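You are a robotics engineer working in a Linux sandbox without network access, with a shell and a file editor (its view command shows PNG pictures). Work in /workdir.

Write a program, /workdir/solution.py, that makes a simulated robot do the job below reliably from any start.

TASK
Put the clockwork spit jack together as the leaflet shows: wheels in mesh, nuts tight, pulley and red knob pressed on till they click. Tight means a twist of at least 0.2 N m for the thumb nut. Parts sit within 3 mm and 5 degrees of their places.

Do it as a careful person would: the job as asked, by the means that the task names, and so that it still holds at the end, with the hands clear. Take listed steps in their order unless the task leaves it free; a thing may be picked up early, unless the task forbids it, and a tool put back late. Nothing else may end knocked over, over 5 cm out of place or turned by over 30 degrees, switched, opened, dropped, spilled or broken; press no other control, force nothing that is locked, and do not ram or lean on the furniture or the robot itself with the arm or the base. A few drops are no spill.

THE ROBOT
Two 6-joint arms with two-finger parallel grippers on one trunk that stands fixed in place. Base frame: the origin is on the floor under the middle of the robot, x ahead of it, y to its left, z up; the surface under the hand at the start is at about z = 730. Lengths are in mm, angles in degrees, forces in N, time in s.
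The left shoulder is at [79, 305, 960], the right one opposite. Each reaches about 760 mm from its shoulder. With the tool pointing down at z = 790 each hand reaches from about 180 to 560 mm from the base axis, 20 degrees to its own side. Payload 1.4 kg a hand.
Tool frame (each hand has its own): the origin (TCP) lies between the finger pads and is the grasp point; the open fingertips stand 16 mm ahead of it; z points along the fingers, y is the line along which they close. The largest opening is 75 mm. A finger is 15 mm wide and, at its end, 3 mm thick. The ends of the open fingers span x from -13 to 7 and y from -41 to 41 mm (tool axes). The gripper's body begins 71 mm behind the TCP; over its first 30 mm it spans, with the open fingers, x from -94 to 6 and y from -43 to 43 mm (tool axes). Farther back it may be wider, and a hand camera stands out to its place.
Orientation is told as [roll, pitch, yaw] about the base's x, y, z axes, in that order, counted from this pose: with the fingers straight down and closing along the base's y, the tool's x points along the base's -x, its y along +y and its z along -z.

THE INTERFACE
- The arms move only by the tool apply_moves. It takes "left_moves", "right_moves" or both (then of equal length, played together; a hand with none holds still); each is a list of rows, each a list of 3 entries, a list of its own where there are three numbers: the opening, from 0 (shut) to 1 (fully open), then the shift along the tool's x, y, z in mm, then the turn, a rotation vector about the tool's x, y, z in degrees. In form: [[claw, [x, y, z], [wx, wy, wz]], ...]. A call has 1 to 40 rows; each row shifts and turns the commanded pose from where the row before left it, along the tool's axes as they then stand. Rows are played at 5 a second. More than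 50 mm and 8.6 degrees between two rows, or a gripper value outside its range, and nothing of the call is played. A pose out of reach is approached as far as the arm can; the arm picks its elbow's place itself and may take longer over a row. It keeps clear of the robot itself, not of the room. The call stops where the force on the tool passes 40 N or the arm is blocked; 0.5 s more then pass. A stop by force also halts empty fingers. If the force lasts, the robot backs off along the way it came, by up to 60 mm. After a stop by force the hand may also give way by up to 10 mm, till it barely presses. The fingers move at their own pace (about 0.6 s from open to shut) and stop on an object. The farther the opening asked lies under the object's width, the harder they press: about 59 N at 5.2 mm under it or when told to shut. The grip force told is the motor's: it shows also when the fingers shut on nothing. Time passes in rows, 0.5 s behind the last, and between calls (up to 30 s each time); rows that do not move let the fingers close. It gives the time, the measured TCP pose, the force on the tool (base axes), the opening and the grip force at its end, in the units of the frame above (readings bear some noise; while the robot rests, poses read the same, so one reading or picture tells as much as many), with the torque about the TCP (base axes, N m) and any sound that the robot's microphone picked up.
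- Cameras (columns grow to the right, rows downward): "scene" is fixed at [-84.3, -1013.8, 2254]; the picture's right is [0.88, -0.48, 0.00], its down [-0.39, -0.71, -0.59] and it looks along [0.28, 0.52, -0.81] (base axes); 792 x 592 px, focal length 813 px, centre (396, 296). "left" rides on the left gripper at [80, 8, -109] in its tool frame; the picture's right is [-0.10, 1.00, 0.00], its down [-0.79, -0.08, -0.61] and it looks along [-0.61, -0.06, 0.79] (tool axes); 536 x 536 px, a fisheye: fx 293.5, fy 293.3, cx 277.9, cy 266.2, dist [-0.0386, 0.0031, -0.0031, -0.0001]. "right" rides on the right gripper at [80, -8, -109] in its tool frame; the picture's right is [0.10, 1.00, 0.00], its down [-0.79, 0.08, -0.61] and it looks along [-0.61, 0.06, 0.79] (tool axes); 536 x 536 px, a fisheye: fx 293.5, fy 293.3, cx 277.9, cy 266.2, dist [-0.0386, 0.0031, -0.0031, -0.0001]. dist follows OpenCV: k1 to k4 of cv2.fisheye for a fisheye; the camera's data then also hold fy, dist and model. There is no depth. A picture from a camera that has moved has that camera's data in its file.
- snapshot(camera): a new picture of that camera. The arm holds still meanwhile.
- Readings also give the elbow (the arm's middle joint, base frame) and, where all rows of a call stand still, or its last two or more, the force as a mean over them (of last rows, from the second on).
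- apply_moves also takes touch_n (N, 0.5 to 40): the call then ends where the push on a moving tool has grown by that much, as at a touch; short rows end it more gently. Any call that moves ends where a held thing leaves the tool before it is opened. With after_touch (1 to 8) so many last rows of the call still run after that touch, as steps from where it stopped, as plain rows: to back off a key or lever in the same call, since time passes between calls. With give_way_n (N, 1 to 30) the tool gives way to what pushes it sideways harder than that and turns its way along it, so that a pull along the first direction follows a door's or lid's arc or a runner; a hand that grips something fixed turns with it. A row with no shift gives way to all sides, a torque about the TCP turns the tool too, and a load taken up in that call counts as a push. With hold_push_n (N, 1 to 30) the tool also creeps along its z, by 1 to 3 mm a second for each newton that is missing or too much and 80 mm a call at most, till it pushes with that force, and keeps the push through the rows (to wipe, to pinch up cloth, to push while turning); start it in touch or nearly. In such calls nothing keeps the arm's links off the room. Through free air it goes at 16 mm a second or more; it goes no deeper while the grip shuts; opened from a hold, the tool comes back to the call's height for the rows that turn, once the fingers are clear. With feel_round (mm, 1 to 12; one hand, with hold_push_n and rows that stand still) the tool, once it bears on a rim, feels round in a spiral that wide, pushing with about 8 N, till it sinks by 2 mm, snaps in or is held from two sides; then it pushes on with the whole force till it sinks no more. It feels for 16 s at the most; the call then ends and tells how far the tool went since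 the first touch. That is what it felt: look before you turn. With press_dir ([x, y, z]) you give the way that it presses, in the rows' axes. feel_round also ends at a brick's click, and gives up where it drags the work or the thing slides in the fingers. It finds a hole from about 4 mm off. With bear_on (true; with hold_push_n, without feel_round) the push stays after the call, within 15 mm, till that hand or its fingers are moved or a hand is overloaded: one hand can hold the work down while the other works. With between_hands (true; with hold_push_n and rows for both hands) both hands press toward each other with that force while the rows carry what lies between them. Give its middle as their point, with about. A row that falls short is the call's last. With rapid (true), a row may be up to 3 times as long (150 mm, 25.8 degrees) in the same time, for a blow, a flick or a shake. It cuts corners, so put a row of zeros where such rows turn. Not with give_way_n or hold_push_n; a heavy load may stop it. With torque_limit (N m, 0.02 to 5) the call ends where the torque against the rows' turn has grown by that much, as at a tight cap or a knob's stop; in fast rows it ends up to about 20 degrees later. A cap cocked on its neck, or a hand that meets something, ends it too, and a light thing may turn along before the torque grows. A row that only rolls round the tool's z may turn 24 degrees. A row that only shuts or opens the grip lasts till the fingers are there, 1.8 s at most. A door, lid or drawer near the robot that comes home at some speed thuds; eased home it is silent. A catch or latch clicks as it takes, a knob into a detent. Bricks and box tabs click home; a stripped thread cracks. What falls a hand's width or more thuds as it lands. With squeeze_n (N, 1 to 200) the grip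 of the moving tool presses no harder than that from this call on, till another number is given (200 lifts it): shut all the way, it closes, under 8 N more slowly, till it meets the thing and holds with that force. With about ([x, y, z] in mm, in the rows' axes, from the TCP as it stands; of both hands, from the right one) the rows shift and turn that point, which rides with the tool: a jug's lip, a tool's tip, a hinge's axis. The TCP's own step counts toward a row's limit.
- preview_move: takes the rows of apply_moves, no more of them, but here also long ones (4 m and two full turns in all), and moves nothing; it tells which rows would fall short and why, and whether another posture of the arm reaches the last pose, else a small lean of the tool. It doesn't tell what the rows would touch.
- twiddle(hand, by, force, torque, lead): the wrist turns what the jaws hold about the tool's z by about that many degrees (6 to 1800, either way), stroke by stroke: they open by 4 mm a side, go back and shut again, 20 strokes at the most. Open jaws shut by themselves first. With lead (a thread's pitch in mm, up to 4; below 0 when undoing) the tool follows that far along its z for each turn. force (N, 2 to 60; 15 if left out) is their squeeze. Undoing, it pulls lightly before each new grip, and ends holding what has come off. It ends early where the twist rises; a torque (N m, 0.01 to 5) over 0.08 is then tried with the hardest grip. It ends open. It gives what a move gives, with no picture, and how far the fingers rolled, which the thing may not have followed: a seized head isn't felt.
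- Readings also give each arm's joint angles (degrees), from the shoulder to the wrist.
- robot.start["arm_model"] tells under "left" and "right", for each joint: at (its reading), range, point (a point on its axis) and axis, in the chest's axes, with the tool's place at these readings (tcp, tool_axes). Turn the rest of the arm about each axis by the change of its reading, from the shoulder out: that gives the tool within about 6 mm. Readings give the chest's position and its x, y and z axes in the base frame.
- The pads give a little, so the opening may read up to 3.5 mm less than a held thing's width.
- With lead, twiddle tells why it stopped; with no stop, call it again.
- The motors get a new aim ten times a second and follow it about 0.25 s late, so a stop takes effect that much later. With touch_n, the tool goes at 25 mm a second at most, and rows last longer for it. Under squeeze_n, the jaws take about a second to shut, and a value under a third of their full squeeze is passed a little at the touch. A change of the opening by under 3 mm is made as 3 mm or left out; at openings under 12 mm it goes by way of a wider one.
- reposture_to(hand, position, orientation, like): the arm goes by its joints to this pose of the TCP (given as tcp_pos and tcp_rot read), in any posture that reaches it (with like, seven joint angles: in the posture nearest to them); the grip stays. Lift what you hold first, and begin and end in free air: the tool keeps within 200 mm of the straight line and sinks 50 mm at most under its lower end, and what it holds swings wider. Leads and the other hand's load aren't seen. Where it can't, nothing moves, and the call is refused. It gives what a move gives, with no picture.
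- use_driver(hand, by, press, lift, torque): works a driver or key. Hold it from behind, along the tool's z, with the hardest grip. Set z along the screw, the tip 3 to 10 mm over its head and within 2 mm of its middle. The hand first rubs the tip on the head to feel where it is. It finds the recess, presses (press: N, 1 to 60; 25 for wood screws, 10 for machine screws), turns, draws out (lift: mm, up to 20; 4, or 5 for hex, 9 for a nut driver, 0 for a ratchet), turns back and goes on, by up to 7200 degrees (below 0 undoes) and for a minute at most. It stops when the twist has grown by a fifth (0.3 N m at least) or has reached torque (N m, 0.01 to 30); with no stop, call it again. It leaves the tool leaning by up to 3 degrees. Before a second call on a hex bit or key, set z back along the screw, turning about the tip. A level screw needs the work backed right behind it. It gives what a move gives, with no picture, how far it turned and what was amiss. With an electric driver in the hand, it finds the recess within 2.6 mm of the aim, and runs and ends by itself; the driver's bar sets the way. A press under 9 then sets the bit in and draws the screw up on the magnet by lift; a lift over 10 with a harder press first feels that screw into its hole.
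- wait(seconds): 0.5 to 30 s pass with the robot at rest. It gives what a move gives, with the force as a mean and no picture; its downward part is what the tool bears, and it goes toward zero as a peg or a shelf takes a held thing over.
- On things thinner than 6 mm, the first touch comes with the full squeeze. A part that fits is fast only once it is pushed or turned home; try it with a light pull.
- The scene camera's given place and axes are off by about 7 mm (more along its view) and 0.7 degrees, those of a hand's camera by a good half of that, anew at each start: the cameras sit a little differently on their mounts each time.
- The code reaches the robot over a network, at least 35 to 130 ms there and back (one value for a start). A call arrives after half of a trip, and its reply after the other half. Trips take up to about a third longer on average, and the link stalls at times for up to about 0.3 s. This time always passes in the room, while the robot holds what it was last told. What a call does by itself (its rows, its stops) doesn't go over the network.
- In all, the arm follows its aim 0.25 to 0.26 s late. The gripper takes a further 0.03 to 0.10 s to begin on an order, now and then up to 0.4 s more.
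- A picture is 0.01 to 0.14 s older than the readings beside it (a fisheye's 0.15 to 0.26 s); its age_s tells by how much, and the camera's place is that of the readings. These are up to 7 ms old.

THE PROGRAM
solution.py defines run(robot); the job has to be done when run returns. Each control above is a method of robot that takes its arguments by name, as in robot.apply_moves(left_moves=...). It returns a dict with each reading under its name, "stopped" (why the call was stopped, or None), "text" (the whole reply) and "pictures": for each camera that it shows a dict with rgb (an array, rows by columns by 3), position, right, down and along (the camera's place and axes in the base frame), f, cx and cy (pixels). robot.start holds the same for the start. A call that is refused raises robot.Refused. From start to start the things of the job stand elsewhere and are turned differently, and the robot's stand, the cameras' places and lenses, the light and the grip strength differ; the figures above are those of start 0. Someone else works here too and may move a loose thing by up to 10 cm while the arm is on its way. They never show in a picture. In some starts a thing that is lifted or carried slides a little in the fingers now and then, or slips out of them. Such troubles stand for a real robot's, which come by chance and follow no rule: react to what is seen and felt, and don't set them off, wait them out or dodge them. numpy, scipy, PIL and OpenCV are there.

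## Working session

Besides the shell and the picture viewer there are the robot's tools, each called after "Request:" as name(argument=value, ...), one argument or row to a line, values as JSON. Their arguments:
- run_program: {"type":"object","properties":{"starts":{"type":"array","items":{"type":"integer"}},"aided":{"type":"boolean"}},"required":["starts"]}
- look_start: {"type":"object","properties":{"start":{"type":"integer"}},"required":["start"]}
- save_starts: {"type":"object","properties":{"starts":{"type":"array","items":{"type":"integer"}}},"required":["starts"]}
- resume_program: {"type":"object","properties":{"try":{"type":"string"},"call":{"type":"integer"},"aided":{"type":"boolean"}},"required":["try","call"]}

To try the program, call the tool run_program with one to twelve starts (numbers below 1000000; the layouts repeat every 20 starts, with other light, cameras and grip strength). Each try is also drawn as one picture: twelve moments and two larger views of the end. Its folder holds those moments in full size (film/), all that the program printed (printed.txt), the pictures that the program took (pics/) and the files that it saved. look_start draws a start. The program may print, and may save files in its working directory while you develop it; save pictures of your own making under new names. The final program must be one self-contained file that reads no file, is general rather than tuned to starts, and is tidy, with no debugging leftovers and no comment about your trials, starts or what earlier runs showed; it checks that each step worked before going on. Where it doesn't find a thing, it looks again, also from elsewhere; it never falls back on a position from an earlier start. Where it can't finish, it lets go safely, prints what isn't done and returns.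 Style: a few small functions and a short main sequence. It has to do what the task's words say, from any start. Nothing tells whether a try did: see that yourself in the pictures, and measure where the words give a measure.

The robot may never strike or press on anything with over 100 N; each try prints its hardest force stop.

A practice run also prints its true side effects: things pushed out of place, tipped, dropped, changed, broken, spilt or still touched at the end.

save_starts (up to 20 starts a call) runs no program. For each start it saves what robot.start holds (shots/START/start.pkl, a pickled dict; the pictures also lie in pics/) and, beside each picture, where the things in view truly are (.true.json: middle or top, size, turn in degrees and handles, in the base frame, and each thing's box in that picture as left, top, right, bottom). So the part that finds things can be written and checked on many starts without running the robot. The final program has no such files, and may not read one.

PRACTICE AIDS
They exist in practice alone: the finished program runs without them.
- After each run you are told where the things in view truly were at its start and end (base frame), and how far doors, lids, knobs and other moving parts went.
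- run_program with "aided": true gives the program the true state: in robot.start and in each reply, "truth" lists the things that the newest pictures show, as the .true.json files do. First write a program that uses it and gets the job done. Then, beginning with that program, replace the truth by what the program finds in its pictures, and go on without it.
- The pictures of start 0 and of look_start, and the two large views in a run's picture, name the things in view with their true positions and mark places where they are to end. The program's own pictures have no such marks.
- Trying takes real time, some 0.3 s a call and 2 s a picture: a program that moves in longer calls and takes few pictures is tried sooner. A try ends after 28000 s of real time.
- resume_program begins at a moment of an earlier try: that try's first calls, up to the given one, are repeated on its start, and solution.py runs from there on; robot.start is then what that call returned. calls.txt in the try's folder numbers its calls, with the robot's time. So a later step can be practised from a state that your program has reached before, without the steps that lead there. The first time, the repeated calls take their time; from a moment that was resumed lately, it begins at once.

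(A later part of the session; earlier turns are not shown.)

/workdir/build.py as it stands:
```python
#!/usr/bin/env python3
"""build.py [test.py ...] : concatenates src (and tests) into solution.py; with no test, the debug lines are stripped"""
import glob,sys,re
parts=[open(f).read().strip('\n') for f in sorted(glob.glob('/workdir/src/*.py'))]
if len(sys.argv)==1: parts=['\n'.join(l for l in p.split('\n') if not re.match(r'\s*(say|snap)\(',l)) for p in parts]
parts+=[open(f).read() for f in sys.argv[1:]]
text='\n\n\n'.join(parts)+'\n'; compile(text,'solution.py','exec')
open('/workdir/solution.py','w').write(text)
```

```bash
cd /workdir && cat src/60* src/62*
```

```text
# ---------------------------------------------------------------- what stands where, and ways round it

STRIDE = np.array([0.22, 0.22, 0.2, 0.16, 0.14, 0.13])    # rows for each degree of a joint
SAFE_HEIGHT = 822    # over any loose part
GAPS = np.array([14, 10, 7])    # by how much the fingers may open wider than a part


class Thing:
    def __init__(self, shape, T, kind=None):
        self.shape, self.T, self.kind, self.seat, self.sure = shape, T, kind, None, False

    @property
    def middle(self):
        return carry(self.T, self.shape.middle)

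    @property
    def body(self):
        return self.shape, self.T


class Relief:
    """The height of whatever stands on each square millimetre of the table, also as if all things were fatter."""
    FAT, LOW, SIZE = np.array([0, 1, 2, 3, 5, 8, 12, 20], np.float32), np.array([150, -800]), np.array([750, 1600])

    def __init__(self, things):
        top = np.full(self.SIZE, TABLE_TOP, np.float32)
        for thing in things:
            points = carry(thing.T, thing.shape.skin(1.0 if thing.shape.radius < 200 else 2.0))
            np.maximum.at(top.reshape(-1), self.cells(points), points[:, 2])
        top, self.tops = cv2.morphologyEx(top, cv2.MORPH_CLOSE, np.ones((5, 5))), []
        for grown in range(int(self.FAT[-1]) + 1):
            self.tops += [top.reshape(-1)] * (grown in self.FAT)
            top = cv2.dilate(top, cv2.getStructuringElement(cv2.MORPH_RECT if grown % 5 in (1, 3) else cv2.MORPH_CROSS, (3, 3)))

    def cells(self, points):
        i, j = (np.clip(points[..., k] - (self.LOW[k] - 0.5), 0, self.SIZE[k] - 1).astype(np.int32) for k in (0, 1))
        return i * self.SIZE[1] + j

    def room(self, poses, points):
        """How far the points keep off everything, at each of the poses."""
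        rooms = []
        for part in np.array_split(poses.astype(np.float32), len(poses) // 200 + 1):
            placed = carry_all(part, points.astype(np.float32))
            cells = self.cells(placed)
            rooms.append(np.max([np.minimum((placed[..., 2] - top[cells]).min(1), fat) for top, fat in zip(self.tops, self.FAT)], 0))
        return np.concatenate(rooms)

    def hand_room(self, poses, opening, load=None):
        """The same for a hand with its load, which is a shape and its pose in the tool's axes."""
        tips, rest = hand_points(round(opening))
        if load:
            tips = np.vstack([tips, carry(load[1], load[0].skin(4.0))])
        return np.minimum(self.room(poses, tips), self.room(poses, rest) - 5)

    def opening_at(self, tool, width):
        """How wide to open the fingers round a part so as to leave them most room."""
        return max(np.minimum(width + GAPS, 75), key=lambda opening: self.hand_room(tool[None], opening)[0] + opening / 8)

    def rise(self, shape, T):
        """How far a thing at this pose has to go up to hang clear of everything."""
        points = carry(T, shape.skin(2.0))
        return max(20, (self.tops[2][self.cells(points)] - points[:, 2]).max() + 8)


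@cache
def hand_points(opening):
    """Close-set points on the fingers' ends, and wide-set ones on the rest of the hand."""
    fine, coarse = fingers(opening).skin(3.5), np.vstack([fingers(opening).skin(9.0), WRIST.skin(16.0)])
    return fine[fine[:, 2] > -14], coarse[(coarse[:, 2] < -14) & (coarse[:, 2] > -200)]


def eased(arm, T):
    """T, or where the arm can't reach it the nearest pose drawn in and leaning outward."""
    outward = unit((T[:3, 3] - arm.base) * [1, 1, 0])
    tries = np.array([nudged(T, np.r_[-k * outward, np.cross(outward, UP) * k / 2]) for k in range(0, 80, 4)])
    return tries[np.argmax(arm.ease(tries) > 1)]


class Bench:
    """The robot's picture of the table."""

    def __init__(self, robot):
        self.arms = [Arm(robot, "left"), Arm(robot, "right")]
        self.mat, self.frame = Thing(MAT_SHAPE, pose([490, 0, MAT_TOP])), Thing(FRAME, None, frame)
        self.things, self.lost, self.known = [Thing(UNSEEN, pose())], {}, (None, None)

    @property
    def seated(self):
        return [thing for thing in self.things if thing.seat]

    @property
    def loose(self):
        return [thing for thing in self.things if not thing.seat and thing is not self.frame]

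    @property
    def missing(self):
        """The kinds of which not all parts have been found."""
        needed, found = [seat.kind for seat in SEATS], [thing.kind for thing in self.things]
        return [kind for kind in dict.fromkeys(needed) if found.count(kind) < needed.count(kind)]

    def bodies_near(self, point, without=None, reach=110):
        return [t.body for t in self.things if t is not without and np.linalg.norm(t.middle - point) < reach + t.shape.radius]

    def floors(self, point):
        """The heights of what a part may rest on there."""
        outside = (np.abs(carry(inverse(self.mat.T), point)[:2]) - MAT_SHAPE.corners.max(0)[:2]).max()
        return [MAT_TOP] * int(outside < 20) + [TABLE_TOP] * int(outside > -30)

    def jack(self, without=None):
        """The frame and what sits on it, as one shape."""
        return Shape(*[thing.shape.placed(inverse(self.frame.T) @ thing.T) for thing in [self.frame, *self.seated] if thing is not without])

    def move_jack(self, T):
        shift = level(T, self.frame.T[2, 3]) @ inverse(self.frame.T)
        for thing in [self.frame, *self.seated]:
            thing.T = shift @ thing.T

    def relief(self, without=None):
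        things = [self.mat, Thing(LEAFLET, self.mat.T), Thing(PLATFORM, pose())] + [t for t in self.things if t is not without]
        mark = b"".join(t.T.tobytes() for t in things)
        if self.known[0] != mark:
            self.known = mark, Relief(things)
        return self.known[1]

    def route(self, arm, goal, opening):
        """A free path of joint angles to the goal: straight if it is near, else over the top."""
        relief, here = self.relief(), arm.tool()
        need = min(14, *relief.hand_room(np.array([here, goal]), opening, arm.load) - 1.0)
        outline = np.vstack([fingers(75).corners, *([carry(arm.held, arm.thing.shape.corners)] if arm.thing else [])])
        safe = SAFE_HEIGHT * (np.linalg.norm((goal - here)[:2, 3]) > 50)
        perch = pose(arm.base + [330, 0, 40], leaning(0, 25))
        for between, height in product(([], [perch]), (safe, 840, 870, 900, 930, 970)):
            try:
                over = [eased(arm, raised(T, max(0, height - carry(T, outline)[:, 2].min()))) for T in (here, goal)]
                stops = [arm.joints, *arm.line(over[0], start=here)][:1 if over[0][2, 3] < here[2, 3] + 1 else None]
                stops += [arm.solve(T) for T in between + over[1:]] + (arm.line(goal, start=over[1]) if over[1][2, 3] > goal[2, 3] + 1 else [])
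            except Stuck:
                continue
            path = [q for a, b in zip(stops, stops[1:]) for q in np.linspace(a, b, int(np.abs(b - a) @ STRIDE) + 2)[1:]]
            poses = np.array([arm.tool(q) for a, b in zip(stops[:1] + path, path) for q in ((2 * a + b) / 3, (a + 2 * b) / 3, b)])
            if relief.hand_room(poses, opening, arm.load).min() >= need:
                return path
        raise Stuck("there is no free way for the hand")

    def travel(self, arm, goal, opening=None):
        for _ in range(3):
            path = self.route(arm, goal, max(arm.width, opening or 0))
            arm.follow(path + path[-1:], None if opening is None else opening / 75, free=True)
            if np.linalg.norm(gap(arm.tool(), goal) * [1, 1, 1, 3, 3, 3]) < 25:
                return
        raise Stuck("the arm doesn't get to its place")

    def park(self, arm):
        """Takes a hand out of the other's way, if it isn't there."""
        side = np.sign(arm.base[1])
        goal = pose([300, side * 470, 930], leaning(side * 20, 10))
        if np.linalg.norm(gap(arm.tool(), goal)) > 30:
            self.travel(arm, goal)

    def go(self, arm, goal, opening=None):
        """Takes a hand to the goal through free air."""
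        self.park(self.arms[arm is self.arms[0]])
        self.travel(arm, goal, opening)

    def look_at(self, arm, target, offset, roll=0):
        """A list with a picture of the target, taken as near as can be to the place that lies off it by offset; empty if there is none."""
        inward, poses, costs = unit((arm.base - target) * [1, 1, 0]), [], []
        for pull, rise, twist, aside in product(range(0, 161, 40), (0, 40, 80), range(-120, 121, 30), (5, 20, 35)):
            eye = target + offset + pull * inward + rise * UP
            R = leaning(heading(-inward) + twist, 0)
            R = swing(R @ turn([0, 1, 0], aside - 36)[:, 2], unit(target - eye)) @ R
            poses.append(pose(eye - R @ arm.lens[:3, 3], R))
            costs.append(pull + 1.5 * rise + abs(aside - 20) + abs(twist - roll) / 3)
        poses, ease = np.array(poses), arm.ease(np.array(poses))
        order = [k for k in np.argsort(costs + 400 / np.maximum(ease, 1)) if ease[k] > 6][:60]
        for T in poses[order][self.relief().hand_room(poses[order], 75) > 11][:5] if order else []:
            with suppress(Stuck):
                self.go(arm, T, opening=75)
                return [arm.look()]
        return []
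# ---------------------------------------------------------------- finding things

SURE, LIKELY = 30, 14    # merits of a match
ROUND_FRAME = [((-120, 120, 250), -60), ((-220, 0, 200), 0), ((-100, -60, 260), 60), ((-40, 200, 230), 60), ((-200, 150, 330), -30), ((-60, 40, 240), -90)]


def overlaps(kind, T, bodies):
    """Whether a part at this pose would lie inside one of the bodies."""
    points = carry(T, kind.shape.skin(4.0))
    return any((shape.distance(carry(inverse(B), points)) < -1).mean() > 0.08 for shape, B in bodies)


def squared(T, views):
    """The ratchet's pose, turned by whole teeth till its square hole lies as the views show it."""
    flat, corners = np.add.outer(np.arange(-8, 8.1, 0.4), 1j * np.arange(-8, 8.1, 0.4)), 0
    for view in views:
        seen = fit(RATCHET, T, [view], np.array([1.5, 1.5, 1, 0.5, 0.5, 1]), (2, 1.5, 1, 0.7))[0]
        face = np.dstack([flat.real, flat.imag, np.full(flat.shape, 9.0 * (carry(inverse(T), view.eye)[2] > 4.5))])
        grey = sample(view.rgb, view.project(carry(seen, face))).mean(2)
        hollow = np.abs(grey - np.median(grey[np.abs(flat) > 5.5])) * (np.abs(flat) < 6)
        hollow = np.minimum(hollow, np.median(hollow[np.abs(flat) < 3]))
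        offset = flat - np.average(flat, weights=hollow ** 2 + 1e-9)
        corners -= (hollow * np.exp(4j * np.angle(offset) - (np.abs(offset) - 3.7) ** 2 / 1.6)).sum()
    return T @ pose(R=turn(UP, 30 * round(np.angle(corners, deg=True) / 120)))


def examine(bench, kind, point, views):
    """How much speaks for a part that lies anyhow near a point, and its pose."""
    views, bodies = best_views(views, point), bench.bodies_near(point)
    floors = [MAT_TOP + BLOCKS[2]] * (kind is bridge) + bench.floors(point)
    merit, T = recognise(kind, attitudes(kind), point, floors, views, bodies) if views else (0, None)
    if T is None or overlaps(kind, T, bodies) or carry(inverse(bench.mat.T) @ T, kind.shape.middle)[0] > MAT_SHAPE.corners[:, 0].max() + 5:
        return 0, None
    T = raised(T, max(0, TABLE_TOP - carry(T, kind.shape.corners)[:, 2].min()))
    return merit, squared(T, views) if kind is ratchet else kind.nearest(T, pose()) if kind is pillar else T


def confirm(bench, thing, views):
    """How much speaks for a thing lying about as it did, and its pose now."""
    R = np.array([turn(UP, angle) @ thing.T[:3, :3] for angle in (0, -5, 5, -10, 10)])
    merit, T = recognise(thing.kind, R, thing.middle, [carry(thing.T, thing.shape.corners)[:, 2].min()], views, bench.bodies_near(thing.middle, thing))
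    return (0, None) if T is None else (merit, thing.kind.nearest(T, thing.T))


def guesses_from(bench, views, clear):
    """For each heap in the views that is so clear, the best match of each missing kind: its rough merit, kind and middle."""
    grid = carry(bench.mat.T, np.stack(np.meshgrid(np.arange(-330, 125, 3), np.arange(-550, 551, 3), [0], indexing="ij"), -1)[:, :, 0])
    heaps, found = clutter(views, grid, [bench.mat.body] + [thing.body for thing in bench.things]), []
    peaks = (heaps == cv2.dilate(heaps, np.ones((7, 7)))) & (heaps > clear)
    for centre in grid[1:-1, 1:-1][peaks[1:-1, 1:-1]] + 13 * UP:
        bodies = bench.bodies_near(centre)
        if all(shape.distance(carry(inverse(T), centre - np.outer([0, 6, 20], UP))).min() > 9 for shape, T in bodies):
            clues = [Evidence(view, centre, bodies) for view in best_views(views, centre)]
            for kind in bench.missing if clues else []:
                poses, scores = matches(kind, attitudes(kind), bench.floors(centre), clues)
                found.append((0.55 * scores[0], kind, carry(poses[0], kind.shape.middle)))
    return found


def take_stock(bench, views, guesses, least):
    """Adds those of the missing parts that the views show near the guesses, the surest first."""
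    queue = [(*guess, None, None) for guess in guesses]
    while queue := sorted((entry for entry in queue if entry[0] > least and entry[1] in bench.missing), key=lambda entry: entry[0]):
        merit, kind, point, T, neighbours = queue.pop()
        bodies = bench.bodies_near(point, reach=45)
        if neighbours == len(bodies):
            bench.things.append(Thing(kind.shape, T, kind))
            bench.things[-1].sure = upright(T, 2) and merit > SURE
            say('found', kind.name, round(merit), point, round(angle_between(T[:3, 2], UP)))
        elif all(shape.distance(carry(inverse(B), point[None]))[0] > 2 for shape, B in bodies):
            merit, T = examine(bench, kind, point, views)
            if T is not None:
                point = carry(T, kind.shape.middle)
                queue.append((merit, kind, point, T, len(bench.bodies_near(point, reach=45))))


def review(bench, views):
    """Forgets the loose parts that the views show to be gone."""
    for thing in bench.loose:
        near = [view for view in best_views(views, thing.middle, 4) if np.linalg.norm(view.eye - thing.middle) < 320]
        if len(near) > 1 and sum(view.sees(thing.middle[None], bench.bodies_near(thing.middle, thing))[0] for view in near) > 1:
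            merit = confirm(bench, thing, near)[0]
            say('review', thing.kind.name, round(merit))
            if merit < LIKELY:
                bench.things.remove(thing)


def survey(bench, depths):
    """Pictures of the whole length of the mat, at these distances beyond its middle."""
    views = []
    for arm in bench.arms[::-1]:
        side = np.sign(arm.base[1])
        for row, y in enumerate((70, 250, 430)):
            for column, x in enumerate(depths[::(-1) ** row]):
                for aside in (-100, 100)[::(-1) ** column]:
                    views += bench.look_at(arm, carry(bench.mat.T, [x, side * y, 0]), np.array([-60 if aside * x > 0 else 20, side * aside, 215]))
    return views


def look_round(bench, point, height):
    """Pictures of a point from four sides."""
    arm = min(bench.arms, key=lambda arm: np.linalg.norm(arm.base - point))
    outward = heading(point - arm.base)
    offsets = [turn(UP, outward + angle) @ [0.55 * height, 0, height] for angle in (30, 120, 210, 300)]
    return [view for offset in offsets for view in bench.look_at(arm, point, offset)]


def inspect(bench, thing):
    """Looks closely at a part whose pose is in doubt."""
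    views = look_round(bench, thing.middle, 160)
    bench.things.remove(thing)
    merit, T = examine(bench, thing.kind, thing.middle, views)
    if merit > LIKELY:
        merit, T = max((merit, T), examine(bench, thing.kind, carry(T, thing.shape.middle), views), key=lambda found: found[0])
    say('inspect', thing.kind.name, round(merit), T is not None and (thing.kind.apart(T, thing.T), round(angle_between(T[:3, 2], UP))))
    snap(views[0], thing.middle, thing.shape.radius + 25, [(thing.shape, thing.T if T is None else T)], f'inspect {merit:.0f}')
    if merit < LIKELY:
        bench.lost[thing.kind] = thing.middle
        raise Stuck(f"the {thing.kind.name} isn't where it was")
    thing.T, thing.sure = T, True
    bench.things.append(thing)


def search(bench, kind):
    """Looks for a part: round the place where it was lost, then all over the table."""
    views, count = [], len([thing for thing in bench.things if thing.kind is kind])
    stages = [(lambda: look_round(bench, np.r_[bench.lost.pop(kind)[:2], MAT_TOP], 215), 0.5, SURE)] * (kind in bench.lost)
    for look, clear, least in stages + [(lambda: survey(bench, (-230, -100, 60)), 0.58, SURE), (list, 0.4, LIKELY)]:
        views += look()
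        review(bench, views)
        take_stock(bench, views, guesses_from(bench, views, clear), least)
        if len([thing for thing in bench.things if thing.kind is kind]) > count:
            return
    raise Stuck(f"a {kind.name} is nowhere to be seen")


def recalibrate(bench, views, sightings):
    calibrate(bench.arms, sightings)
    for view in views:
        view.arm.own(view, view.q, view.width)


def first_sight(bench):
    """Finds each camera's place on its mount, and about where the frame stands."""
    best = (None, 0.0)
    for x, y in (540, 60), (560, 220), (640, 0):
        for arm in bench.arms:
            side = np.sign(arm.base[1])
            for view in bench.look_at(arm, np.array([x, side * y, MAT_TOP]), np.array([-170, side * 120, 290])):
                arm.grip(15)
                find_mount(arm, [view, arm.look()])
                best = max(best, find_frame(arm.own(view, view.q, view.width)), key=lambda found: found[1])
        if best[1] > 0.4:
            return best[0][:3, 3]
    raise Stuck("the frame is nowhere to be seen")


def get_bearings(bench):
    """Calibrates the arms and their cameras on the frame and the mat, and takes stock of the parts."""
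    target, views = first_sight(bench) + 20 * UP, []
    for arm, (offset, roll) in product(bench.arms, ROUND_FRAME):
        side = np.sign(arm.base[1])
        views += bench.look_at(arm, target, np.multiply(offset, [1, side, 1]), roll * side)
    found = [(view, T, information) for view in views for T, share, information in [find_frame(view)] if share > 0.4]
    found = [(view, T, information) for view, T, information in found if sum(T[:3, 0] @ other[:3, 0] for _, other, _ in found) > 0]
    if len(found) < 4:
        raise Stuck("the frame doesn't show clearly")
    bench.frame.T = level(found[0][1], MAT_TOP)
    recalibrate(bench, views, [Sighting(view, bench.frame, inverse(view.T) @ T, information) for view, T, information in found])
    recalibrate(bench, views, sightings_of(bench.frame, views))
    bench.mat.T = find_mat(views, bench.frame.T[:3, 3])[0]
    views += survey(bench, (-100, 60))
    for _ in range(2):
        near = [view for view in views if np.linalg.norm(view.eye - bench.frame.middle) < 400]
        recalibrate(bench, views, sightings_of(bench.frame, near) + sightings_of(bench.mat, views, [bench.frame.body]))
    for arm in bench.arms:
        arm.white = white_of([view for view in views if view.arm is arm][-6:], bench.mat)
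    bench.things, bench.frame.sure, views = [bench.frame], True, [steadied(view, bench.mat) for view in views]
    take_stock(bench, views, [(np.inf, bridge, carry(bench.mat.T, BLOCKS))], SURE)
    take_stock(bench, views, guesses_from(bench, views, 0.58), LIKELY)
```

```bash
cd /workdir && cat src/65* src/70*
```

```text
# ---------------------------------------------------------------- choosing grasps

Stop = namedtuple("Stop", "poses extra rise final")    # poses to put a part in next, and what each costs from there on
TO_WRIST = unit(np.array([-44.0, 0, -215]))    # a push along this line doesn't bend the wrist
REGRASP = 4.0                 # what one more move costs
LEDGES = [(ARBOR[0] - 20, 0, PLATE + 23.5), (15, 0, DECK), (-88, 13, DECK)]    # on the barrel and on the bridge


def hardship(arm, relief, grasps, poses, rise, pushed=False, least=-1.0):
    """How awkward each of the grasps is with the part at each of the poses."""
    tools = poses[None] @ np.array([grasp.T for grasp in grasps])[:, None]
    cost = np.full(tools.shape[:2], np.inf)
    for width in {grasp.width for grasp in grasps}:
        ok = np.array([grasp.width == width for grasp in grasps])[:, None] & (tools[..., 2, 2] < -0.3) & (np.abs(tools[..., 2, 1]) < 0.55)
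        ok[ok] = carry_all(tools[ok], WRIST.corners[::2])[..., 2].min(1) > TABLE_TOP + 6
        ease = np.minimum(arm.ease(tools[ok]), arm.ease(pose([0, 0, rise]) @ tools[ok]) + 2)
        ok[ok] = ease > 4
        ease, tool = ease[ease > 4], tools[ok]
        room = relief.hand_room(tool, width + GAPS[0])
        room[room < 1] = np.maximum(room[room < 1], np.minimum(relief.hand_room(tool[room < 1], width + GAPS[-1]), 2) / 2 - 0.5)
        aslant = (25 if pushed else 1) * (1 - (tool[:, 2, :3] @ TO_WRIST) ** 2)
        cost[ok] = np.where(room >= least, (12 / ease) ** 2 + 2 / np.maximum(room, 1) + 3 * np.maximum(1 - room, 0) + aslant + 8 * tool[:, 2, 1] ** 2, np.inf)
    return cost


def taking(bench, relief, kind, poses):
    """For each arm and grasp: what it costs to take a part at the best of some poses that are all the same, and that pose."""
    cost = np.concatenate([hardship(arm, relief, kind.grasps, poses, 25) for arm in bench.arms])
    return cost.min(1) + np.tile([grasp.flaw for grasp in kind.grasps], 2), poses[cost.argmin(1)]


def leaving(bench, relief, kind, stop):
    """For each arm and grasp, what it costs to put a part at a stop."""
    return np.concatenate([hardship(arm, relief, kind.grasps, stop.poses, stop.rise, stop.final) + stop.extra for arm in bench.arms]).min(1)


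def resting(shape, spot, R):
    """The pose in which a thing with these axes touches down with its middle over the spot."""
    middle = R @ shape.middle
    return pose([spot[0] - middle[0], spot[1] - middle[1], spot[2] - (shape.corners @ R[2]).min()], R)


def rests(thing, spots, lying, risk=0.0):
    """Stops on the spots: upright or nearly; if lying, also as the part lies now, and a disc on its edge."""
    kind, yaws = thing.kind, [turn(UP, yaw) for yaw in range(0, 360, 30)]
    axes = yaws[:max(1, 12 // len(kind.spins))]
    if lying:
        axes = axes + [yaw @ thing.T[:3, :3] for yaw in yaws if not upright(thing.T, 40)]
        axes = axes + [yaw @ ON_EDGE for yaw in yaws if kind.lean and thing.T[2, 2] < -0.5]
    for spot, R in product(spots, axes):
        tilts = [tilt for tilt in (0, -15, 15, -30, 30) if abs(tilt) <= kind.lean]
        spins = [spin for spin in kind.spins[:, :3, :3] if R[2, 2] > 0.7 or abs((R @ spin)[2, 1]) < 0.3 or len(kind.spins) < 5]
        poses = [resting(kind.shape, spot, R @ spin @ turn([0, 1, 0], tilt)) for tilt in tilts for spin in spins]
        yield Stop(np.array(poses), np.repeat(risk + np.abs(tilts) / 10, len(spins)), 25, False)


def free_spots(bench, without, wishes=((330, 280), (330, -280)), half=55):
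    """Level places on the table or the mat with room round them, each as near as can be to one of the wishes."""
    top = bench.relief(without).tops[0].reshape(Relief.SIZE)[::3, ::3]
    cells = np.stack(np.indices(top.shape), -1) * 3.0 + Relief.LOW
    on_table = (np.abs(carry(inverse(bench.mat.T), np.dstack([cells, top]))[..., :2]) < TABLE_HALF - half - 20).all(-1)
    window = cv2.getStructuringElement(cv2.MORPH_ELLIPSE, (2 * (half // 3) + 1,) * 2)
    free = on_table & (cv2.dilate(top, window) - cv2.erode(top, window) < 1) & (top < MAT_TOP + 1) & (np.abs(cells[..., 1]) > 230)
    places = np.dstack([cells, top])[free]
    return [places[np.linalg.norm((places[:, :2] - wish) * [1, 0.6], axis=1).argmin()] for wish in wishes if len(places)]


def ledges(bench, thing):
    """Free places on the jack, where a slim part can be stood up with the hand far aslant."""
    relief, foot = bench.relief(thing), thing.shape.corners[thing.shape.corners[:, 2] < 16]
    spots = carry(bench.frame.T, LEDGES)
    return [spot for spot in spots if relief.room(pose(spot + UP)[None], foot)[0] > 0 > relief.room(pose(spot - UP)[None], np.zeros((1, 3)))[0]]


def plan(bench, thing, goal):
    """The arm and grasp that begin the easiest way to bring a part to the goal, and the stops on such ways."""
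    kind, stops = thing.kind, [goal]
    first, starts = taking(bench, bench.relief(), kind, thing.T @ kind.twins)
    relief = bench.relief(without=thing)
    onward = leaving(bench, relief, kind, goal)
    if (first + onward).min() > 2.2 * REGRASP and kind is not frame:
        stages = [*rests(thing, free_spots(bench, thing), True), *rests(thing, ledges(bench, thing), False, REGRASP)]
        puts, takes = [leaving(bench, relief, kind, stop) for stop in stages], [taking(bench, relief, kind, stop.poses[stop.extra == stop.extra.min()])[0] for stop in stages]
        for _ in range(3):
            further = [REGRASP + (take + onward).min() for take in takes]
            onward = np.min([onward] + [put + cost for put, cost in zip(puts, further)], 0)
        stops += [stop._replace(extra=stop.extra + cost) for stop, cost in zip(stages, further)]
    best = np.argmin(first + onward)
    say('plan', kind.name, round(angle_between(thing.T[:3, 2], UP)), 'cost', first[best].round(1), onward[best].round(1), len(stops))
    if not np.isfinite(first[best] + onward[best]):
        raise Stuck(f"no grasp brings the {kind.name} to its place")
    thing.T = starts[best]
    return bench.arms[best // len(kind.grasps)], kind.grasps[best % len(kind.grasps)], stops


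def next_stop(bench, arm, stops):
    """The best of the stops for a part as it lies in the hand, and its pose there."""
    grasp, relief = Grasp(inverse(arm.held), round(arm.width + 1), 0), bench.relief()
    costs = [hardship(arm, relief, [grasp], stop.poses, stop.rise, stop.final, -3)[0] + stop.extra for stop in stops]
    stop, cost = min(zip(stops, costs), key=lambda pair: pair[1].min())
    say('next', stop.final, cost.min().round(1), round(angle_between(stop.poses[cost.argmin()][:3, 2], UP)))
    if not np.isfinite(cost.min()):
        raise Stuck(f"the {arm.thing.kind.name} can't be put down as it is held")
    return stop, stop.poses[cost.argmin()]
# ---------------------------------------------------------------- picking up and putting down

IN_HAND = np.array([2.0, 0.5, 1.0, 0.7, 1.5, 1.0])    # doubts on a held part's pose, in the tool's axes
SLID = np.array([3.0, 0.5, 3.0, 0.7, 6.0, 1.0])


def between_pads(held, grasp):
    """A part's pose in the tool's axes once the pads have squared it."""
    held = pose(R=swing(held[:3, :3] @ grasp.T[:3, 1], np.array([0, 1.0, 0]))) @ held
    return pose([0, -carry(held, grasp.T[:3, 3])[1], 0]) @ held


def in_hand(arm, view):
    """Measures how a part lies in the fingers, where it may have slid."""
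    kind, tool, expected = arm.thing.kind, arm.tool(), arm.part
    clue = Evidence(view, carry(expected, kind.shape.middle), (), cell_for(kind))
    slides = np.array(list(product(range(-6, 7, 2), range(-8, 13, 2), range(-18, 19, 6))))
    poses = np.array([tool @ pose([x, 0, z], turn([0, 1, 0], tilt)) @ arm.held for x, z, tilt in slides])
    slid = poses[np.argmax(clue.support(kind, poses)[:, SHIFT, SHIFT] * (1 - np.linalg.norm(slides / [60, 100, 150], axis=1)))]
    tried = []
    for guess, spread, usual in (expected, IN_HAND, 1.35), (slid, SLID, 1):
        T, share, _ = fit(kind.shape, guess, [view], trust_about(guess, tool, spread))
        tried.append((usual * (share * clue.support(kind, T[None])[0, SHIFT, SHIFT] + 15), T))
    say('in hand', *[(round(m / u - 15), gap(inverse(tool) @ T, arm.held)) for (m, T), u in zip(tried, (1.35, 1))], 'SLID' * int(tried[1][0] > tried[0][0]))
    T = max(tried, key=lambda pair: pair[0])[1]
    snap(view, carry(T, kind.shape.middle), kind.shape.radius + 20, [(kind.shape, T)], 'hand')
    arm.held = inverse(tool) @ T


def approach(bench, arm, thing, grasp):
    """Brings the open hand over a part and makes sure of its pose."""
    tool = thing.T @ grasp.T
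    rise = max(25, carry(thing.T, thing.shape.corners)[:, 2].max() + 8 - carry(tool, fingers(0).corners)[:, 2].min())
    bench.go(arm, eased(arm, raised(tool, rise)), bench.relief().opening_at(tool, grasp.width))
    view = arm.look()
    merit, T = confirm(bench, thing, [view])
    say('approach', thing.kind.name, arm.side, round(merit), T is not None and gap(T, thing.T), grasp.width, grasp.T[:3, 3], grasp.T[:3, 2])
    snap(view, thing.middle, thing.shape.radius + 25, [(thing.shape, thing.T if T is None else T)], f'pick {merit:.0f}')
    if merit < LIKELY or thing.kind.apart(T, thing.T)[0] > 6:
        thing.sure = False
        raise Stuck(f"the {thing.kind.name} isn't where it was")
    thing.T = T


def pick(bench, arm, thing, grasp):
    """Takes a part up till it hangs clear."""
    approach(bench, arm, thing, grasp)
    tool, thing.sure = thing.T @ grasp.T, False
    arm.move(raised(tool, 14), 8)
    arm.settle(raised(tool, 12), 1.5)
    arm.move(tool, 4)
    miss = arm.settle(tool, 1.5, tries=3)
    say('at', miss, arm.bias)
    arm.grip(0, squeeze_n=60)
    if abs(arm.width + 1.5 - grasp.width) > 3.5:
        raise Stuck(f"the fingers missed the {thing.kind.name}")
    bench.things.remove(thing)
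    arm.thing, arm.held, arm.clicked = thing, between_pads(inverse(arm.tool()) @ thing.T, grasp), False
    arm.move(eased(arm, raised(tool, bench.relief().rise(*thing.body))), 6)
    in_hand(arm, arm.look())


def steer(arm, goal, offset, step=3.0):
    """Moves a held part toward an offset from a pose; gives the offset that it gets to."""
    arm.move(pose(offset) @ goal @ inverse(arm.held), step)
    return (arm.part - goal)[:3, 3]


def withdraw(bench, arm, rise):
    """Opens the fingers, draws them out from under whatever overhangs them, and lifts the hand."""
    arm.grip(bench.relief().opening_at(arm.tool(), arm.width + 1.5))
    if arm.tool()[2, 2] > -0.8 and bench.relief().hand_room(arm.tool()[None], arm.width)[0] < -3:
        arm.move(eased(arm, raised(arm.tool() @ pose([0, 0, -30]), 2)), 6)
    arm.move(eased(arm, raised(arm.tool(), rise)), 6)


def let_go(bench, arm, T):
    """Eases off and leaves a part, which is taken to be at this pose."""
    thing, arm.thing = arm.thing, None
    arm.relax()
    thing.T = T
    bench.things.append(thing)
    withdraw(bench, arm, max(25, carry(T, thing.shape.corners)[:, 2].max() + 6 - carry(arm.tool(), fingers(0).corners)[:, 2].min()))


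def put_down(bench, arm, end):
    """Sets a held part down on the table or the mat."""
    bench.go(arm, raised(end, 20) @ inverse(arm.held))
    in_hand(arm, arm.look())
    end = arm.thing.kind.nearest(end, arm.part)
    steer(arm, end, 8 * UP, 5)
    at = steer(arm, end, -3 * UP, 2)
    if at[2] < -1.5 or arm.force[2] < 1:
        at = steer(arm, end, [*at[:2], at[2] - 4], 2)
    say('down', gap(arm.part, end), arm.force)
    arm.thing.sure = upright(end, 2)
    let_go(bench, arm, pose([*at[:2], 0]) @ end)


def fetch(bench, choose, goal):
    """Takes up a part, if need be by way of other places, so that it can be put at the goal; gives the arm that holds it."""
    for _ in range(5):
        thing = choose()
        if not thing.sure:
            inspect(bench, thing)
        arm, grasp, stops = plan(bench, thing, goal)
        pick(bench, arm, thing, grasp)
        stop, end = next_stop(bench, arm, stops)
        if stop is goal:
            return arm
        put_down(bench, arm, end)
    raise Stuck(f"the {thing.kind.name} doesn't come to lie right")


def recover(bench):
    """Leaves both hands empty and in free air."""
    for arm in bench.arms:
        thing, arm.push = arm.thing, 0.0
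        if thing and arm.width > 1.2:
            with suppress(Stuck):
                arm.move(eased(arm, raised(arm.tool(), bench.relief().rise(thing.shape, arm.part))), 6)
                thing.T = arm.part
                put_down(bench, arm, next_stop(bench, arm, list(rests(thing, free_spots(bench, None), True)))[1])
                thing.sure = False
        if arm.thing:
            bench.lost[thing.kind], arm.thing = arm.tool()[:3, 3], None
        if arm.claw == 0 or bench.relief().hand_room(arm.tool()[None], arm.width)[0] < 3:
            withdraw(bench, arm, 40)
```

```bash
cd /workdir && cat src/75*; cat src/57*
```

```text
# ---------------------------------------------------------------- putting parts on their pegs

HOME = 2.7     # a part that comes this near to its height is down
TIGHT = 0.42   # the twist on a nut to go for, with the wrist's friction


def seat_pose(frame_pose, seat, yaw=0.0):
    return frame_pose @ pose([*seat.at, seat.height], turn(UP, yaw))


def seat_stop(bench, seat):
    poses = np.concatenate([seat_pose(bench.frame.T, seat, yaw) @ seat.kind.twins for yaw in seat.yaws])
    return Stop(poses, 0.0, bench.relief().rise(seat.kind.shape, poses[0]), True)


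def jack_in(bench, view, without=None):
    """The frame's pose as one view shows it; a part to do without counts only as being in the way."""
    jack, blockers = bench.jack(without), [without.body] if without else []
    trust = trust_about(bench.frame.T, view.T, [1.5, 1.5, 1.5, 0.3, 0.3, 0.3])
    spread = np.linalg.inv(trust) + np.diag(np.square([5, 5, 0, 0, 0, 3]))
    T, share, _ = fit(jack, bench.frame.T, [view], np.linalg.inv(spread), (6, 4, 3, 2, 1.5, 1, 1, 0.7, 0.7), blockers)
    say('jack', round(share, 2), gap(T, bench.frame.T))
    snap(view, bench.frame.middle, 130, [(jack, T), *blockers], f'jack {share:.2f}')
    if share < 0.28:
        bench.frame.sure = False
        raise Stuck("the frame isn't where it was")
    return T


def height_over(bench, thing, views):
    """How much higher a part on the jack sits than it should, the share of its edges that the views show there, and its pose."""
    for view in views:
        view.T = bench.frame.T @ inverse(jack_in(bench, view, thing)) @ view.T
    bodies, spread = bench.bodies_near(thing.middle, thing), np.array([0.7, 0.7, 1.5, 0.7, 0.7, 3])
    fits = [fit(thing.shape, raised(thing.T, height), views, spread, (2, 1.5, 1, 0.7), bodies) for height in range(0, 13, 3)]
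    T, share, _ = max(fits, key=lambda found: found[1] - (found[0] - thing.T)[2, 3] / 300)
    say('height', thing.kind.name, len(views), [(round(f[1], 2), (f[0] - thing.T)[2, 3].round(1)) for f in fits], gap(T, thing.T))
    snap(views[0], thing.middle, thing.shape.radius + 25, [(thing.shape, T)], f'seated {share:.2f}')
    return carry(T - thing.T, thing.shape.corners)[:, 2].max(), share, T


def check_seat(bench, thing, view):
    """Makes sure that a part sits where it is taken to, looking again where the view leaves doubt."""
    height, share, T = height_over(bench, thing, [view])
    if height > HOME - 0.5 or share < 0.3:
        height, share, T = height_over(bench, thing, look_round(bench, thing.middle, 170))
    if share < 0.2:
        bench.things.remove(thing)
        bench.lost[thing.kind] = thing.middle
        raise Stuck(f"the {thing.kind.name} isn't on its peg")
    if height > HOME:
        thing.T, thing.sure, thing.seat = T, True, thing.seat if thing.kind is nut else None
        raise Stuck(f"the {thing.kind.name} sits too high")


def hover(bench, arm, seat):
    """Hangs a held part over its peg and measures both; gives the pose that it is to end in."""
    stop, goal = next_stop(bench, arm, [seat_stop(bench, seat)])
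    place = inverse(bench.frame.T) @ goal
    bench.go(arm, raised(goal, stop.rise) @ inverse(arm.held))
    view = arm.look()
    in_hand(arm, view)
    arm.thing.T = arm.part
    bench.move_jack(seen := jack_in(bench, view, arm.thing))
    return seat.kind.nearest(seen @ place, arm.part)


def tap_in(arm, seat, goal):
    """Taps a part on its peg's tip, each time at the likeliest place, till it slips over it; gives its offset from the goal then."""
    tip, errors = raised(goal, seat.lead), np.stack(np.meshgrid(*[np.arange(-6, 6.1, 0.5)] * 3, indexing="ij"), -1)
    along = errors @ unit(tip[:3, 3] - (arm.tool() @ arm.mount())[:3, 3])    # a camera errs most along its line of sight
    odds = (1 + ((errors ** 2).sum(-1) - along ** 2) / 6 + along ** 2 / 24) ** -3.5
    for _ in range(round(20 / seat.catch ** 2) + 8):
        rim = (odds * errors[..., 2]).sum() / odds.sum()
        wish = errors[:, :, 0, :2].reshape(-1, 2)[cv2.GaussianBlur(odds.sum(2), (0, 0), 2).argmax()]
        steer(arm, tip, [*wish, rim + 4])
        arm.settle(pose([*wish, rim + 3]) @ tip @ inverse(arm.held), 1.0, arm.held[:3, 3], 2)
        at = steer(arm, tip, [*wish, rim - 5], 2)
        if at[2] < rim - 1.5:
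            at = steer(arm, tip, [*at[:2], rim - 9], 2)
        caught, below = 0.9 * np.exp(-((errors - at)[..., :2] ** 2).sum(-1) ** 2 / seat.catch ** 4) + 0.003, errors[..., 2] - at[2]
        inside = odds * caught * (1 + (np.minimum(below, 7) - seat.sink) ** 2 / 3) ** -3
        odds = odds * (1 - caught) * (1 + below ** 2 / 3) ** -3
        say('tap', wish, round(rim, 1), at, arm.force, (inside.sum() / odds.sum()).round(2))
        if inside.sum() > 4 * odds.sum():
            return at + seat.lead * UP
        odds += inside
    raise Stuck(f"the {seat.kind.name} doesn't find its peg")


def slide_home(arm, goal, at):
    """Lowers a part along its peg; where it catches, a toothed one is turned to and fro and any other shifted."""
    toothed = arm.thing.kind in (large_wheel, small_wheel, fly)
    for k in range(13):
        twist = (-1) ** k * 8 * ((k + 1) // 2 % 3) if toothed else 0
        aside, turned = turn(UP, 135 * k)[:2, 0] * min(2 * k, 4) * (not toothed), goal @ pose(R=turn(UP, twist))
        for height in np.r_[np.arange(at[2] - (12 if k == 0 else 5), 6, -12), -4 if k == 0 else -2]:
            at = steer(arm, turned, [*0.7 * at[:2] + aside, height])
            say('slide', twist, aside, round(height), at, gap(arm.part, goal)[3:], arm.force)
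            if at[2] > height + 4:
                break
        if at[2] < HOME and (k > 2 or arm.thing.kind is not bridge):
            return
    raise Stuck(f"the {arm.thing.kind.name} doesn't go home")


def press_home(arm, goal, at):
    """Presses a part on, harder and harder, till it clicks."""
    for arm.push in range(6, 31, 3):
        at = steer(arm, goal, at - UP)
        say('press', arm.push, at, arm.force)
        if arm.clicked:
            return
    raise Stuck(f"the {arm.thing.kind.name} doesn't click")


def mount(bench, arm, seat):
    """Puts the part in a hand on its seat; a nut only on top of its thread."""
    thing, goal = arm.thing, hover(bench, arm, seat)
    at = tap_in(arm, seat, goal)
    if seat.kind in (pulley, knob):
        press_home(arm, goal, at)
    elif seat.kind is not nut:
        slide_home(arm, goal, at)
    say('end', gap(arm.part, goal))
    yaw = heading((inverse(bench.frame.T) @ arm.part)[:3, 0]) if len(seat.yaws) > 1 else seat.yaws[0]
    let_go(bench, arm, raised(seat_pose(bench.frame.T, seat, yaw), (seat.lead - seat.sink) * (seat.kind is nut)))
    thing.seat = seat
    check_seat(bench, thing, arm.look())


def sweep(bench, arm, thing):
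    """The longest run of free tool poses that grip a nut and go clockwise round it, 8 degrees apart."""
    grip, turns = pose([0, 0, 9.5], FINGERS_DOWN) @ pose([0, 0, -9.5]), np.arange(0, 720, 8)
    poses = np.array([thing.T @ pose(R=turn(UP, -angle)) @ grip for angle in turns])
    free = (arm.ease(poses) > 5) & (bench.relief(without=thing).hand_room(poses, 36) > 1.0)
    ends = np.flatnonzero(np.diff(np.r_[0, free, 0])).reshape(-1, 2)
    first, last = ends[np.diff(ends).argmax()] if len(ends) else (0, 0)
    return poses[first:min(last, first + 30)]


def twist_on(arm, thing):
    """The torque about a nut's axis that the hand bears."""
    return arm.torque[2] + np.cross(arm.tool()[:3, 3] - thing.T[:3, 3], arm.force)[2] / 1000


def regrip(arm, poses, squeeze):
    """Turns the open hand back through the poses and shuts it at the first."""
    here = np.argmin([np.linalg.norm(arm.solve(T) - arm.joints) for T in poses])
    arm.follow([arm.solve(T) for T in poses[here::-1]], free=True)
    arm.settle(poses[0], 1.5, tries=2)
    arm.grip(0, squeeze_n=squeeze)
    if abs(arm.width - 24.5) > 3.5:
        raise Stuck("the fingers missed the nut")


def ease_off(arm):
    arm.relax()
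    arm.grip(35)


def tighten(arm, thing, poses):
    """Turns a nut on by small steps, feeling the twist; tells whether it is tight."""
    regrip(arm, poses, 60)
    twists = []
    for angle in range(4, min(8 * len(poses), 81), 4):
        arm.follow([arm.solve(nudged(poses[0], np.r_[0, 0, 0, -angle * UP], thing.T[:3, 3]))])
        twists.append(twist_on(arm, thing))
        if twists[-1] > TIGHT:
            break
    say('tighten', np.round(twists, 2).tolist())
    ease_off(arm)
    return min(twists[-2:]) > 0.75 * TIGHT


def screw_down(bench, thing):
    """Spins a nut down its thread, stroke by stroke, and tightens it."""
    arm = max(bench.arms, key=lambda arm: len(sweep(bench, arm, thing)) - np.linalg.norm(arm.tool()[:3, 3] - thing.middle) / 100)
    if len(poses := sweep(bench, arm, thing)) < 6:
        raise Stuck("there is no room to turn a nut")
    bench.go(arm, raised(poses[len(poses) // 2], 30), 35)
    bench.move_jack(jack_in(bench, arm.look()))
    poses, turned = sweep(bench, arm, thing), 0
    arm.settle(raised(poses[len(poses) // 2], 15), 1.5)
    arm.move(poses[len(poses) // 2], 4)
    while turned < 12 * 360:
        regrip(arm, poses, 25)
        stopped = arm.follow([arm.solve(raised(T, -1.5 - k / 45)) for k, T in enumerate(poses)], torque_limit=0.15)
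        stroke = 8 * np.argmin([np.linalg.norm(arm.solve(T) - arm.joints) for T in poses]) + 8
        say('stroke', turned, stroke, stopped, (arm.tool() - poses[0])[:3, 3], arm.force, twist_on(arm, thing).round(2))
        ease_off(arm)
        turned += stroke
        thing.T = raised(thing.T, -min(stroke / 360, thing.T[2, 3] - seat_pose(bench.frame.T, thing.seat)[2, 3]))
        poses = sweep(bench, arm, thing)
        if (stopped or turned > 7 * 360) and tighten(arm, thing, poses):
            thing.T = seat_pose(bench.frame.T, thing.seat)
            arm.move(raised(arm.tool(), 30), 6)
            return check_seat(bench, thing, arm.look())
    raise Stuck("a nut doesn't come tight")
# ---------------------------------------------------------------- telling the parts apart

# For each stuff, the mean of its tints against the mat's, and their spread.
TINTS = np.array([[(0.01, 0.66, -0.94, 1.8), (0.04, 0.17, 0.42, 0.7)], [(0.03, 0.04, -0.56, 2.1), (0.03, 0.10, 0.35, 0.6)],
                  [(0.05, 0.06, -1.70, 2.0), (0.08, 0.14, 0.37, 0.7)], [(-0.04, -0.19, -1.5, 1.3), (0.03, 0.06, 0.45, 0.7)],
                  [(0.48, 0.47, -1.28, 2.1), (0.10, 0.15, 0.30, 0.6)], [(0.11, 0.46, -0.99, 2.2), (0.04, 0.14, 0.42, 0.7)],
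                  [(0.10, 0.44, -0.49, 1.4), (0.03, 0.06, 0.29, 0.6)], [(0.85, 0.06, -1.11, 2.4), (0.22, 0.09, 0.39, 0.6)],
                  [(0.00, 0.01, -0.10, 0.8), (0.02, 0.04, 0.25, 0.35)], [(0.11, 0.32, -0.42, 0.85), (0.04, 0.05, 0.24, 0.35)]], np.float32)
HALF, SHIFT = 50, 8    # the maps' half width in cells, and how many cells a match may shift
FACE_AREA = 8.0        # square millimetres of face that count like one millimetre of edge


def white_of(views, mat):
    """The mat's tints in the pictures of one camera."""
    points = carry(mat.T, [[x, y, 0] for x in range(-110, 111, 20) for y in range(-430, 431, 20)])
    tints = np.concatenate([sample(view.tints(), view.project(points)[None])[0][view.sees(points)] for view in views])
    return np.median(tints, 0) * np.float32([1, 1, 1, 0])


@lru_cache(40)
def stuffs_in(view):
    """For every other pixel, how much speaks for each stuff, from -1 to 1; last, how likely it isn't mat or table."""
    tints = (view.tints() - view.arm.white)[::2, ::2]
    odds = np.dstack([1 / np.prod((1 + ((tints - mean) / spread) ** 2 / 5) ** 3 * spread, 2) for mean, spread in TINTS])
    odds /= odds.sum(2, keepdims=True)
    clues = np.dstack([np.clip(np.log(odds[..., :MAT] + 1e-6) / 2.5 + 1, -1, 1), odds[..., :MAT].sum(2)])
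    return (100 * clues).astype(np.int8)


def pick_out(image, pixels):
    column, row = np.clip(pixels.round().astype(int), 0, len(image) - 1).transpose(-1, *range(pixels.ndim - 1))
    return image[row, column]


def clutter(views, grid, bodies):
    """How surely something besides the bodies stands on each point of a level grid."""
    points = grid[:, :, None] + np.outer([-6, 6, 20, 34], UP)
    pixels, votes, voters = np.indices((268, 268)).T.reshape(-1, 2) * 2.0, 0, 0
    for view in views:
        free = view.sees(view.eye + 900 * view.rays(pixels), bodies[1:]).reshape(268, 268).astype(np.uint8)
        column, row = (view.trace(*bodies[0], spacing=1.5)[1] / 2).round().astype(int).T
        free[row, column] = 0
        at = view.project(points) / 2
        weight = pick_out(cv2.erode(free, np.ones((5, 5))), at) * np.clip((400 - np.linalg.norm(points - view.eye, axis=-1)) / 100, 0, 1)
        votes, voters = votes + weight * pick_out(stuffs_in(view)[..., -1], at) / 100, voters + weight
    share = cv2.GaussianBlur(votes, (0, 0), 1.2) / (cv2.GaussianBlur(voters, (0, 0), 1.2) + 0.5)
    return cv2.GaussianBlur(np.maximum(share.max(2), 1.3 * share.mean(2)), (0, 0), 1)


def directions(step):
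    """Unit vectors all round, about so many degrees apart."""
    tilts = np.linspace(0, 180, 2 * round(90 / step) + 1)
    return np.array([turn(UP, azimuth) @ turn([0, 1, 0], tilt)[:, 2] for tilt in tilts
                     for azimuth in np.linspace(0, 360, int(360 / step * np.sin(np.radians(tilt))) + 1, endpoint=False)])


SIGHTS = directions(14)


@cache
def attitudes(kind):
    """The axes that a part may have, closely enough for a first match."""
    step, spins = (8 if kind.shape.radius > 22 else 12), (1 if len(kind.spins) > 2 else 18 // len(kind.spins))
    standing = [turn(UP, yaw) for yaw in range(0, 360 // len(kind.spins), 5 if spins > 1 else 360)]
    ways = [way for way in directions(step)[1:] if kind.weight < 3 and (kind.flip is None or way[2] > -0.1)]
    return np.array(standing + [swing(UP, way) @ turn(UP, 20 * k) for way in ways for k in range(spins)], np.float32)


@cache
def looks(kind):
    """From each of the SIGHTS: points on the part's edges and their directions, points on its faces and their stuffs, and what each counts."""
    shape, found = kind.shape, []
    for way in SIGHTS:
        eye, step = shape.middle + 300 * way, shape.radius / 12
        points, along = shape.outline(np.eye(4), eye, step)
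        shown = shape.cast(np.eye(4), eye, unit(points - eye))[0] > np.linalg.norm(points - eye, axis=1) - 0.8
        rays = unit(shape.middle + (np.indices((25, 25, 1)).T.reshape(-1, 3) - [12, 12, 0]) @ swing(UP, way).T * step - eye)
        depth, stuff = shape.cast(np.eye(4), eye, rays)
        edge, face = (np.flatnonzero(ok)[np.linspace(0, ok.sum() - 1, count).astype(int)] for ok, count in ((shown, 56), (stuff >= 0, 28)))
        found.append((np.vstack([points[edge], eye + rays[face] * depth[face, None]]), along[edge], stuff[face],
                      [shown.sum() * step / 56, (stuff >= 0).sum() * step ** 2 / 28 / FACE_AREA]))
    return [np.array(column, np.float32) for column in zip(*found)]


class Evidence:
    """What speaks in a view for edges in eight directions and for each stuff, on a level plane round a centre."""

    def __init__(self, view, centre, blockers, cell=1.6):
        self.eye, self.centre, self.cell = view.eye.astype(np.float32), centre, cell
        picture, grid = top_view(view, centre[:2] - (HALF + 0.25) * cell, centre[:2] + (HALF - 0.5) * cell, centre[2], cell / 2)
        slopes, grid, angles = slopes_of(picture), grid[::2, ::2] + [cell / 4, cell / 4, 0], np.arange(8) * np.pi / 4
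        across = np.maximum(2 * slopes @ np.float32([np.cos(angles), -np.sin(angles)]) - np.linalg.norm(slopes, axis=2, keepdims=True), 0)
        edges = cv2.resize(cv2.GaussianBlur(across / (across + 3.5 ** 2), (0, 0), 0.9), grid.shape[:2], interpolation=cv2.INTER_AREA)
        edges = 2 * (edges - 0.7 * cv2.GaussianBlur(edges, (0, 0), 2.5)) - 0.2
        free = view.sees((1.2 * grid - 0.2 * view.eye).reshape(-1, 3), blockers).reshape(*grid.shape[:2], 1)
        maps = np.dstack([60 * edges, 0.6 * pick_out(stuffs_in(view), view.project(grid) / 2)[..., :MAT]]) * free
        self.windows = sliding_window_view(maps.transpose(2, 0, 1).astype(np.int8, order="C"), (2 * SHIFT + 1,) * 2, (1, 2))

    def support(self, kind, poses):
        """For each pose and each level shift of it, how many millimetres of edge, or their worth in faces, bear it out."""
        poses = poses.astype(np.float32)
        R, eye, centre = poses[:, :3, :3], self.eye, self.centre
        sights = (np.einsum("nji,nj->ni", R, eye - poses[:, :3, 3]) - kind.shape.middle) @ SIGHTS.T
        points, along, stuff, worth = (column[sights.argmax(1)] for column in looks(kind))
        rays, along = carry_all(poses, points) - eye, along @ R.transpose(0, 2, 1)
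        slant = rays[..., :2] / rays[..., 2:]
        cells = (eye[:2] + slant * (centre[2] - eye[2]) - centre[:2]) / self.cell + (HALF - SHIFT + 0.5)
        cells = np.clip(cells, 0, 2 * (HALF - SHIFT) - 1).astype(int)
        along = along[..., :2] - slant[:, :along.shape[1]] * along[..., 2:]
        channel = np.c_[np.round(np.arctan2(along[..., 1], along[..., 0]) * 8 / np.pi) % 8, 8 + stuff].astype(int)
        parts = np.split(self.windows[channel, cells[..., 0], cells[..., 1]], [along.shape[1]], 1)
        return sum(part.sum(1, dtype=np.int16) * (worth[:, k, None, None] / 60) for k, part in enumerate(parts))


def cell_for(kind):
    return max(1.6, kind.shape.radius / 32)


def matches(kind, R, floors, clues):
    """The best few poses of a part that has one of the axes R and rests on one of the floors, with their support by the clues."""
    poses = np.tile(np.eye(4, dtype=np.float32), (len(floors), len(R), 1, 1))
    poses[..., :3, :3], poses[..., :2, 3] = R, clues[0].centre[:2] - (R @ kind.shape.middle)[:, :2]
    poses[..., 2, 3] = np.subtract.outer(floors, (R[:, 2] @ kind.shape.corners.T).min(1))
    poses, scores = poses.reshape(-1, 4, 4), 0
    for k, clue in enumerate(clues):
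        scores = scores + np.concatenate([clue.support(kind, part) for part in np.array_split(poses, len(poses) // 300 + 1)])
        best = np.argsort(-scores.max((1, 2)))[:max(30, len(poses) // (4 if k else 1))]
        poses, scores = poses[best], scores[best]
    shifts = np.transpose(np.unravel_index(scores.reshape(len(poses), -1).argmax(1), scores.shape[1:])) - SHIFT
    poses[:, :2, 3] += shifts * clues[0].cell
    return poses.astype(float), scores.max((1, 2)) / len(clues)


def recognise(kind, R, centre, floors, views, blockers):
    """How much speaks for a part near the centre, and its likeliest pose; R are the axes to begin from."""
    clues, guesses, best = [Evidence(view, centre, blockers, cell_for(kind)) for view in views], [], (0.0, None)
    for T in matches(kind, R, floors, clues)[0]:
        if all((np.array(kind.apart(T, other)) > (3, 20)).any() or upright(T, 1) != upright(other, 1) for other in guesses):
            guesses.append(T)
    for guess in guesses[:5] + [T for T in guesses[5:] if upright(T, 1)][:1]:
        tilt = 0.3 if upright(guess, 1) else 8 if len(views) > 1 else 2
        T, share, _ = fit(kind.shape, guess, views, np.array([3, 3, 0.7 + tilt / 10, tilt, tilt, 8]), (3, 2, 1.5, 1, 1, 1), blockers)
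        borne = np.mean([clue.support(kind, T[None])[0, SHIFT, SHIFT] for clue in clues])
        usual = 1.15 if upright(guess, 1) else 1 if T[2, 2] > -0.3 or kind.flip is not None else 0.9
        best = max(best, (share * borne * usual, kind.nearest(T, guess)), key=lambda b: b[0])
    return best


def best_views(views, point, count=6):
    """The views that show a point nearest and from the most sides."""
    around = point + 22 * np.vstack([np.eye(3), -np.eye(3)])
    merits = {view: view.sees(around).mean() ** 2 / np.linalg.norm(view.eye - point) ** 2 for view in views}
    chosen = []
    while len(chosen) < count and max(merits.values(), default=0) > 450 ** -2:
        chosen.append(max(merits, key=merits.get))
        merits = {view: merit * min(1, 0.5 + angle_between(view.eye - point, chosen[-1].eye - point) / 60) for view, merit in merits.items() if view not in chosen}
    return chosen
```

```bash
cd /workdir && python3 build.py t/common.py && wc solution.py && cat mont.py && free -m
```

```text
  1943  13535 105605 solution.py
#!/usr/bin/env python3
"""mont.py rundir pat1 pat2 ... : tiles crops into v/m.png"""
import sys,glob,cv2,numpy as np
d=sys.argv[1]; d=glob.glob(f'/workdir/runs/{d}*')[0]; fs=[]
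for p in sys.argv[2:]: fs+=sorted(glob.glob(f'{d}/x{p}*.jpg' if p[0].isdigit() else f'{d}/x*_{p}.jpg'))
ims=[cv2.imread(f) for f in fs]; n=min(len(ims),5 if len(ims)>12 else 4)
while len(ims)%n: ims.append(0*ims[0])
cv2.imwrite('/workdir/v/m.png',np.vstack([np.hstack(ims[i:i+n]) for i in range(0,len(ims),n)]))
               total        used        free      shared  buff/cache   available
Mem:            3984         355        3502          13         353        3629
Swap:              0           0           0
```

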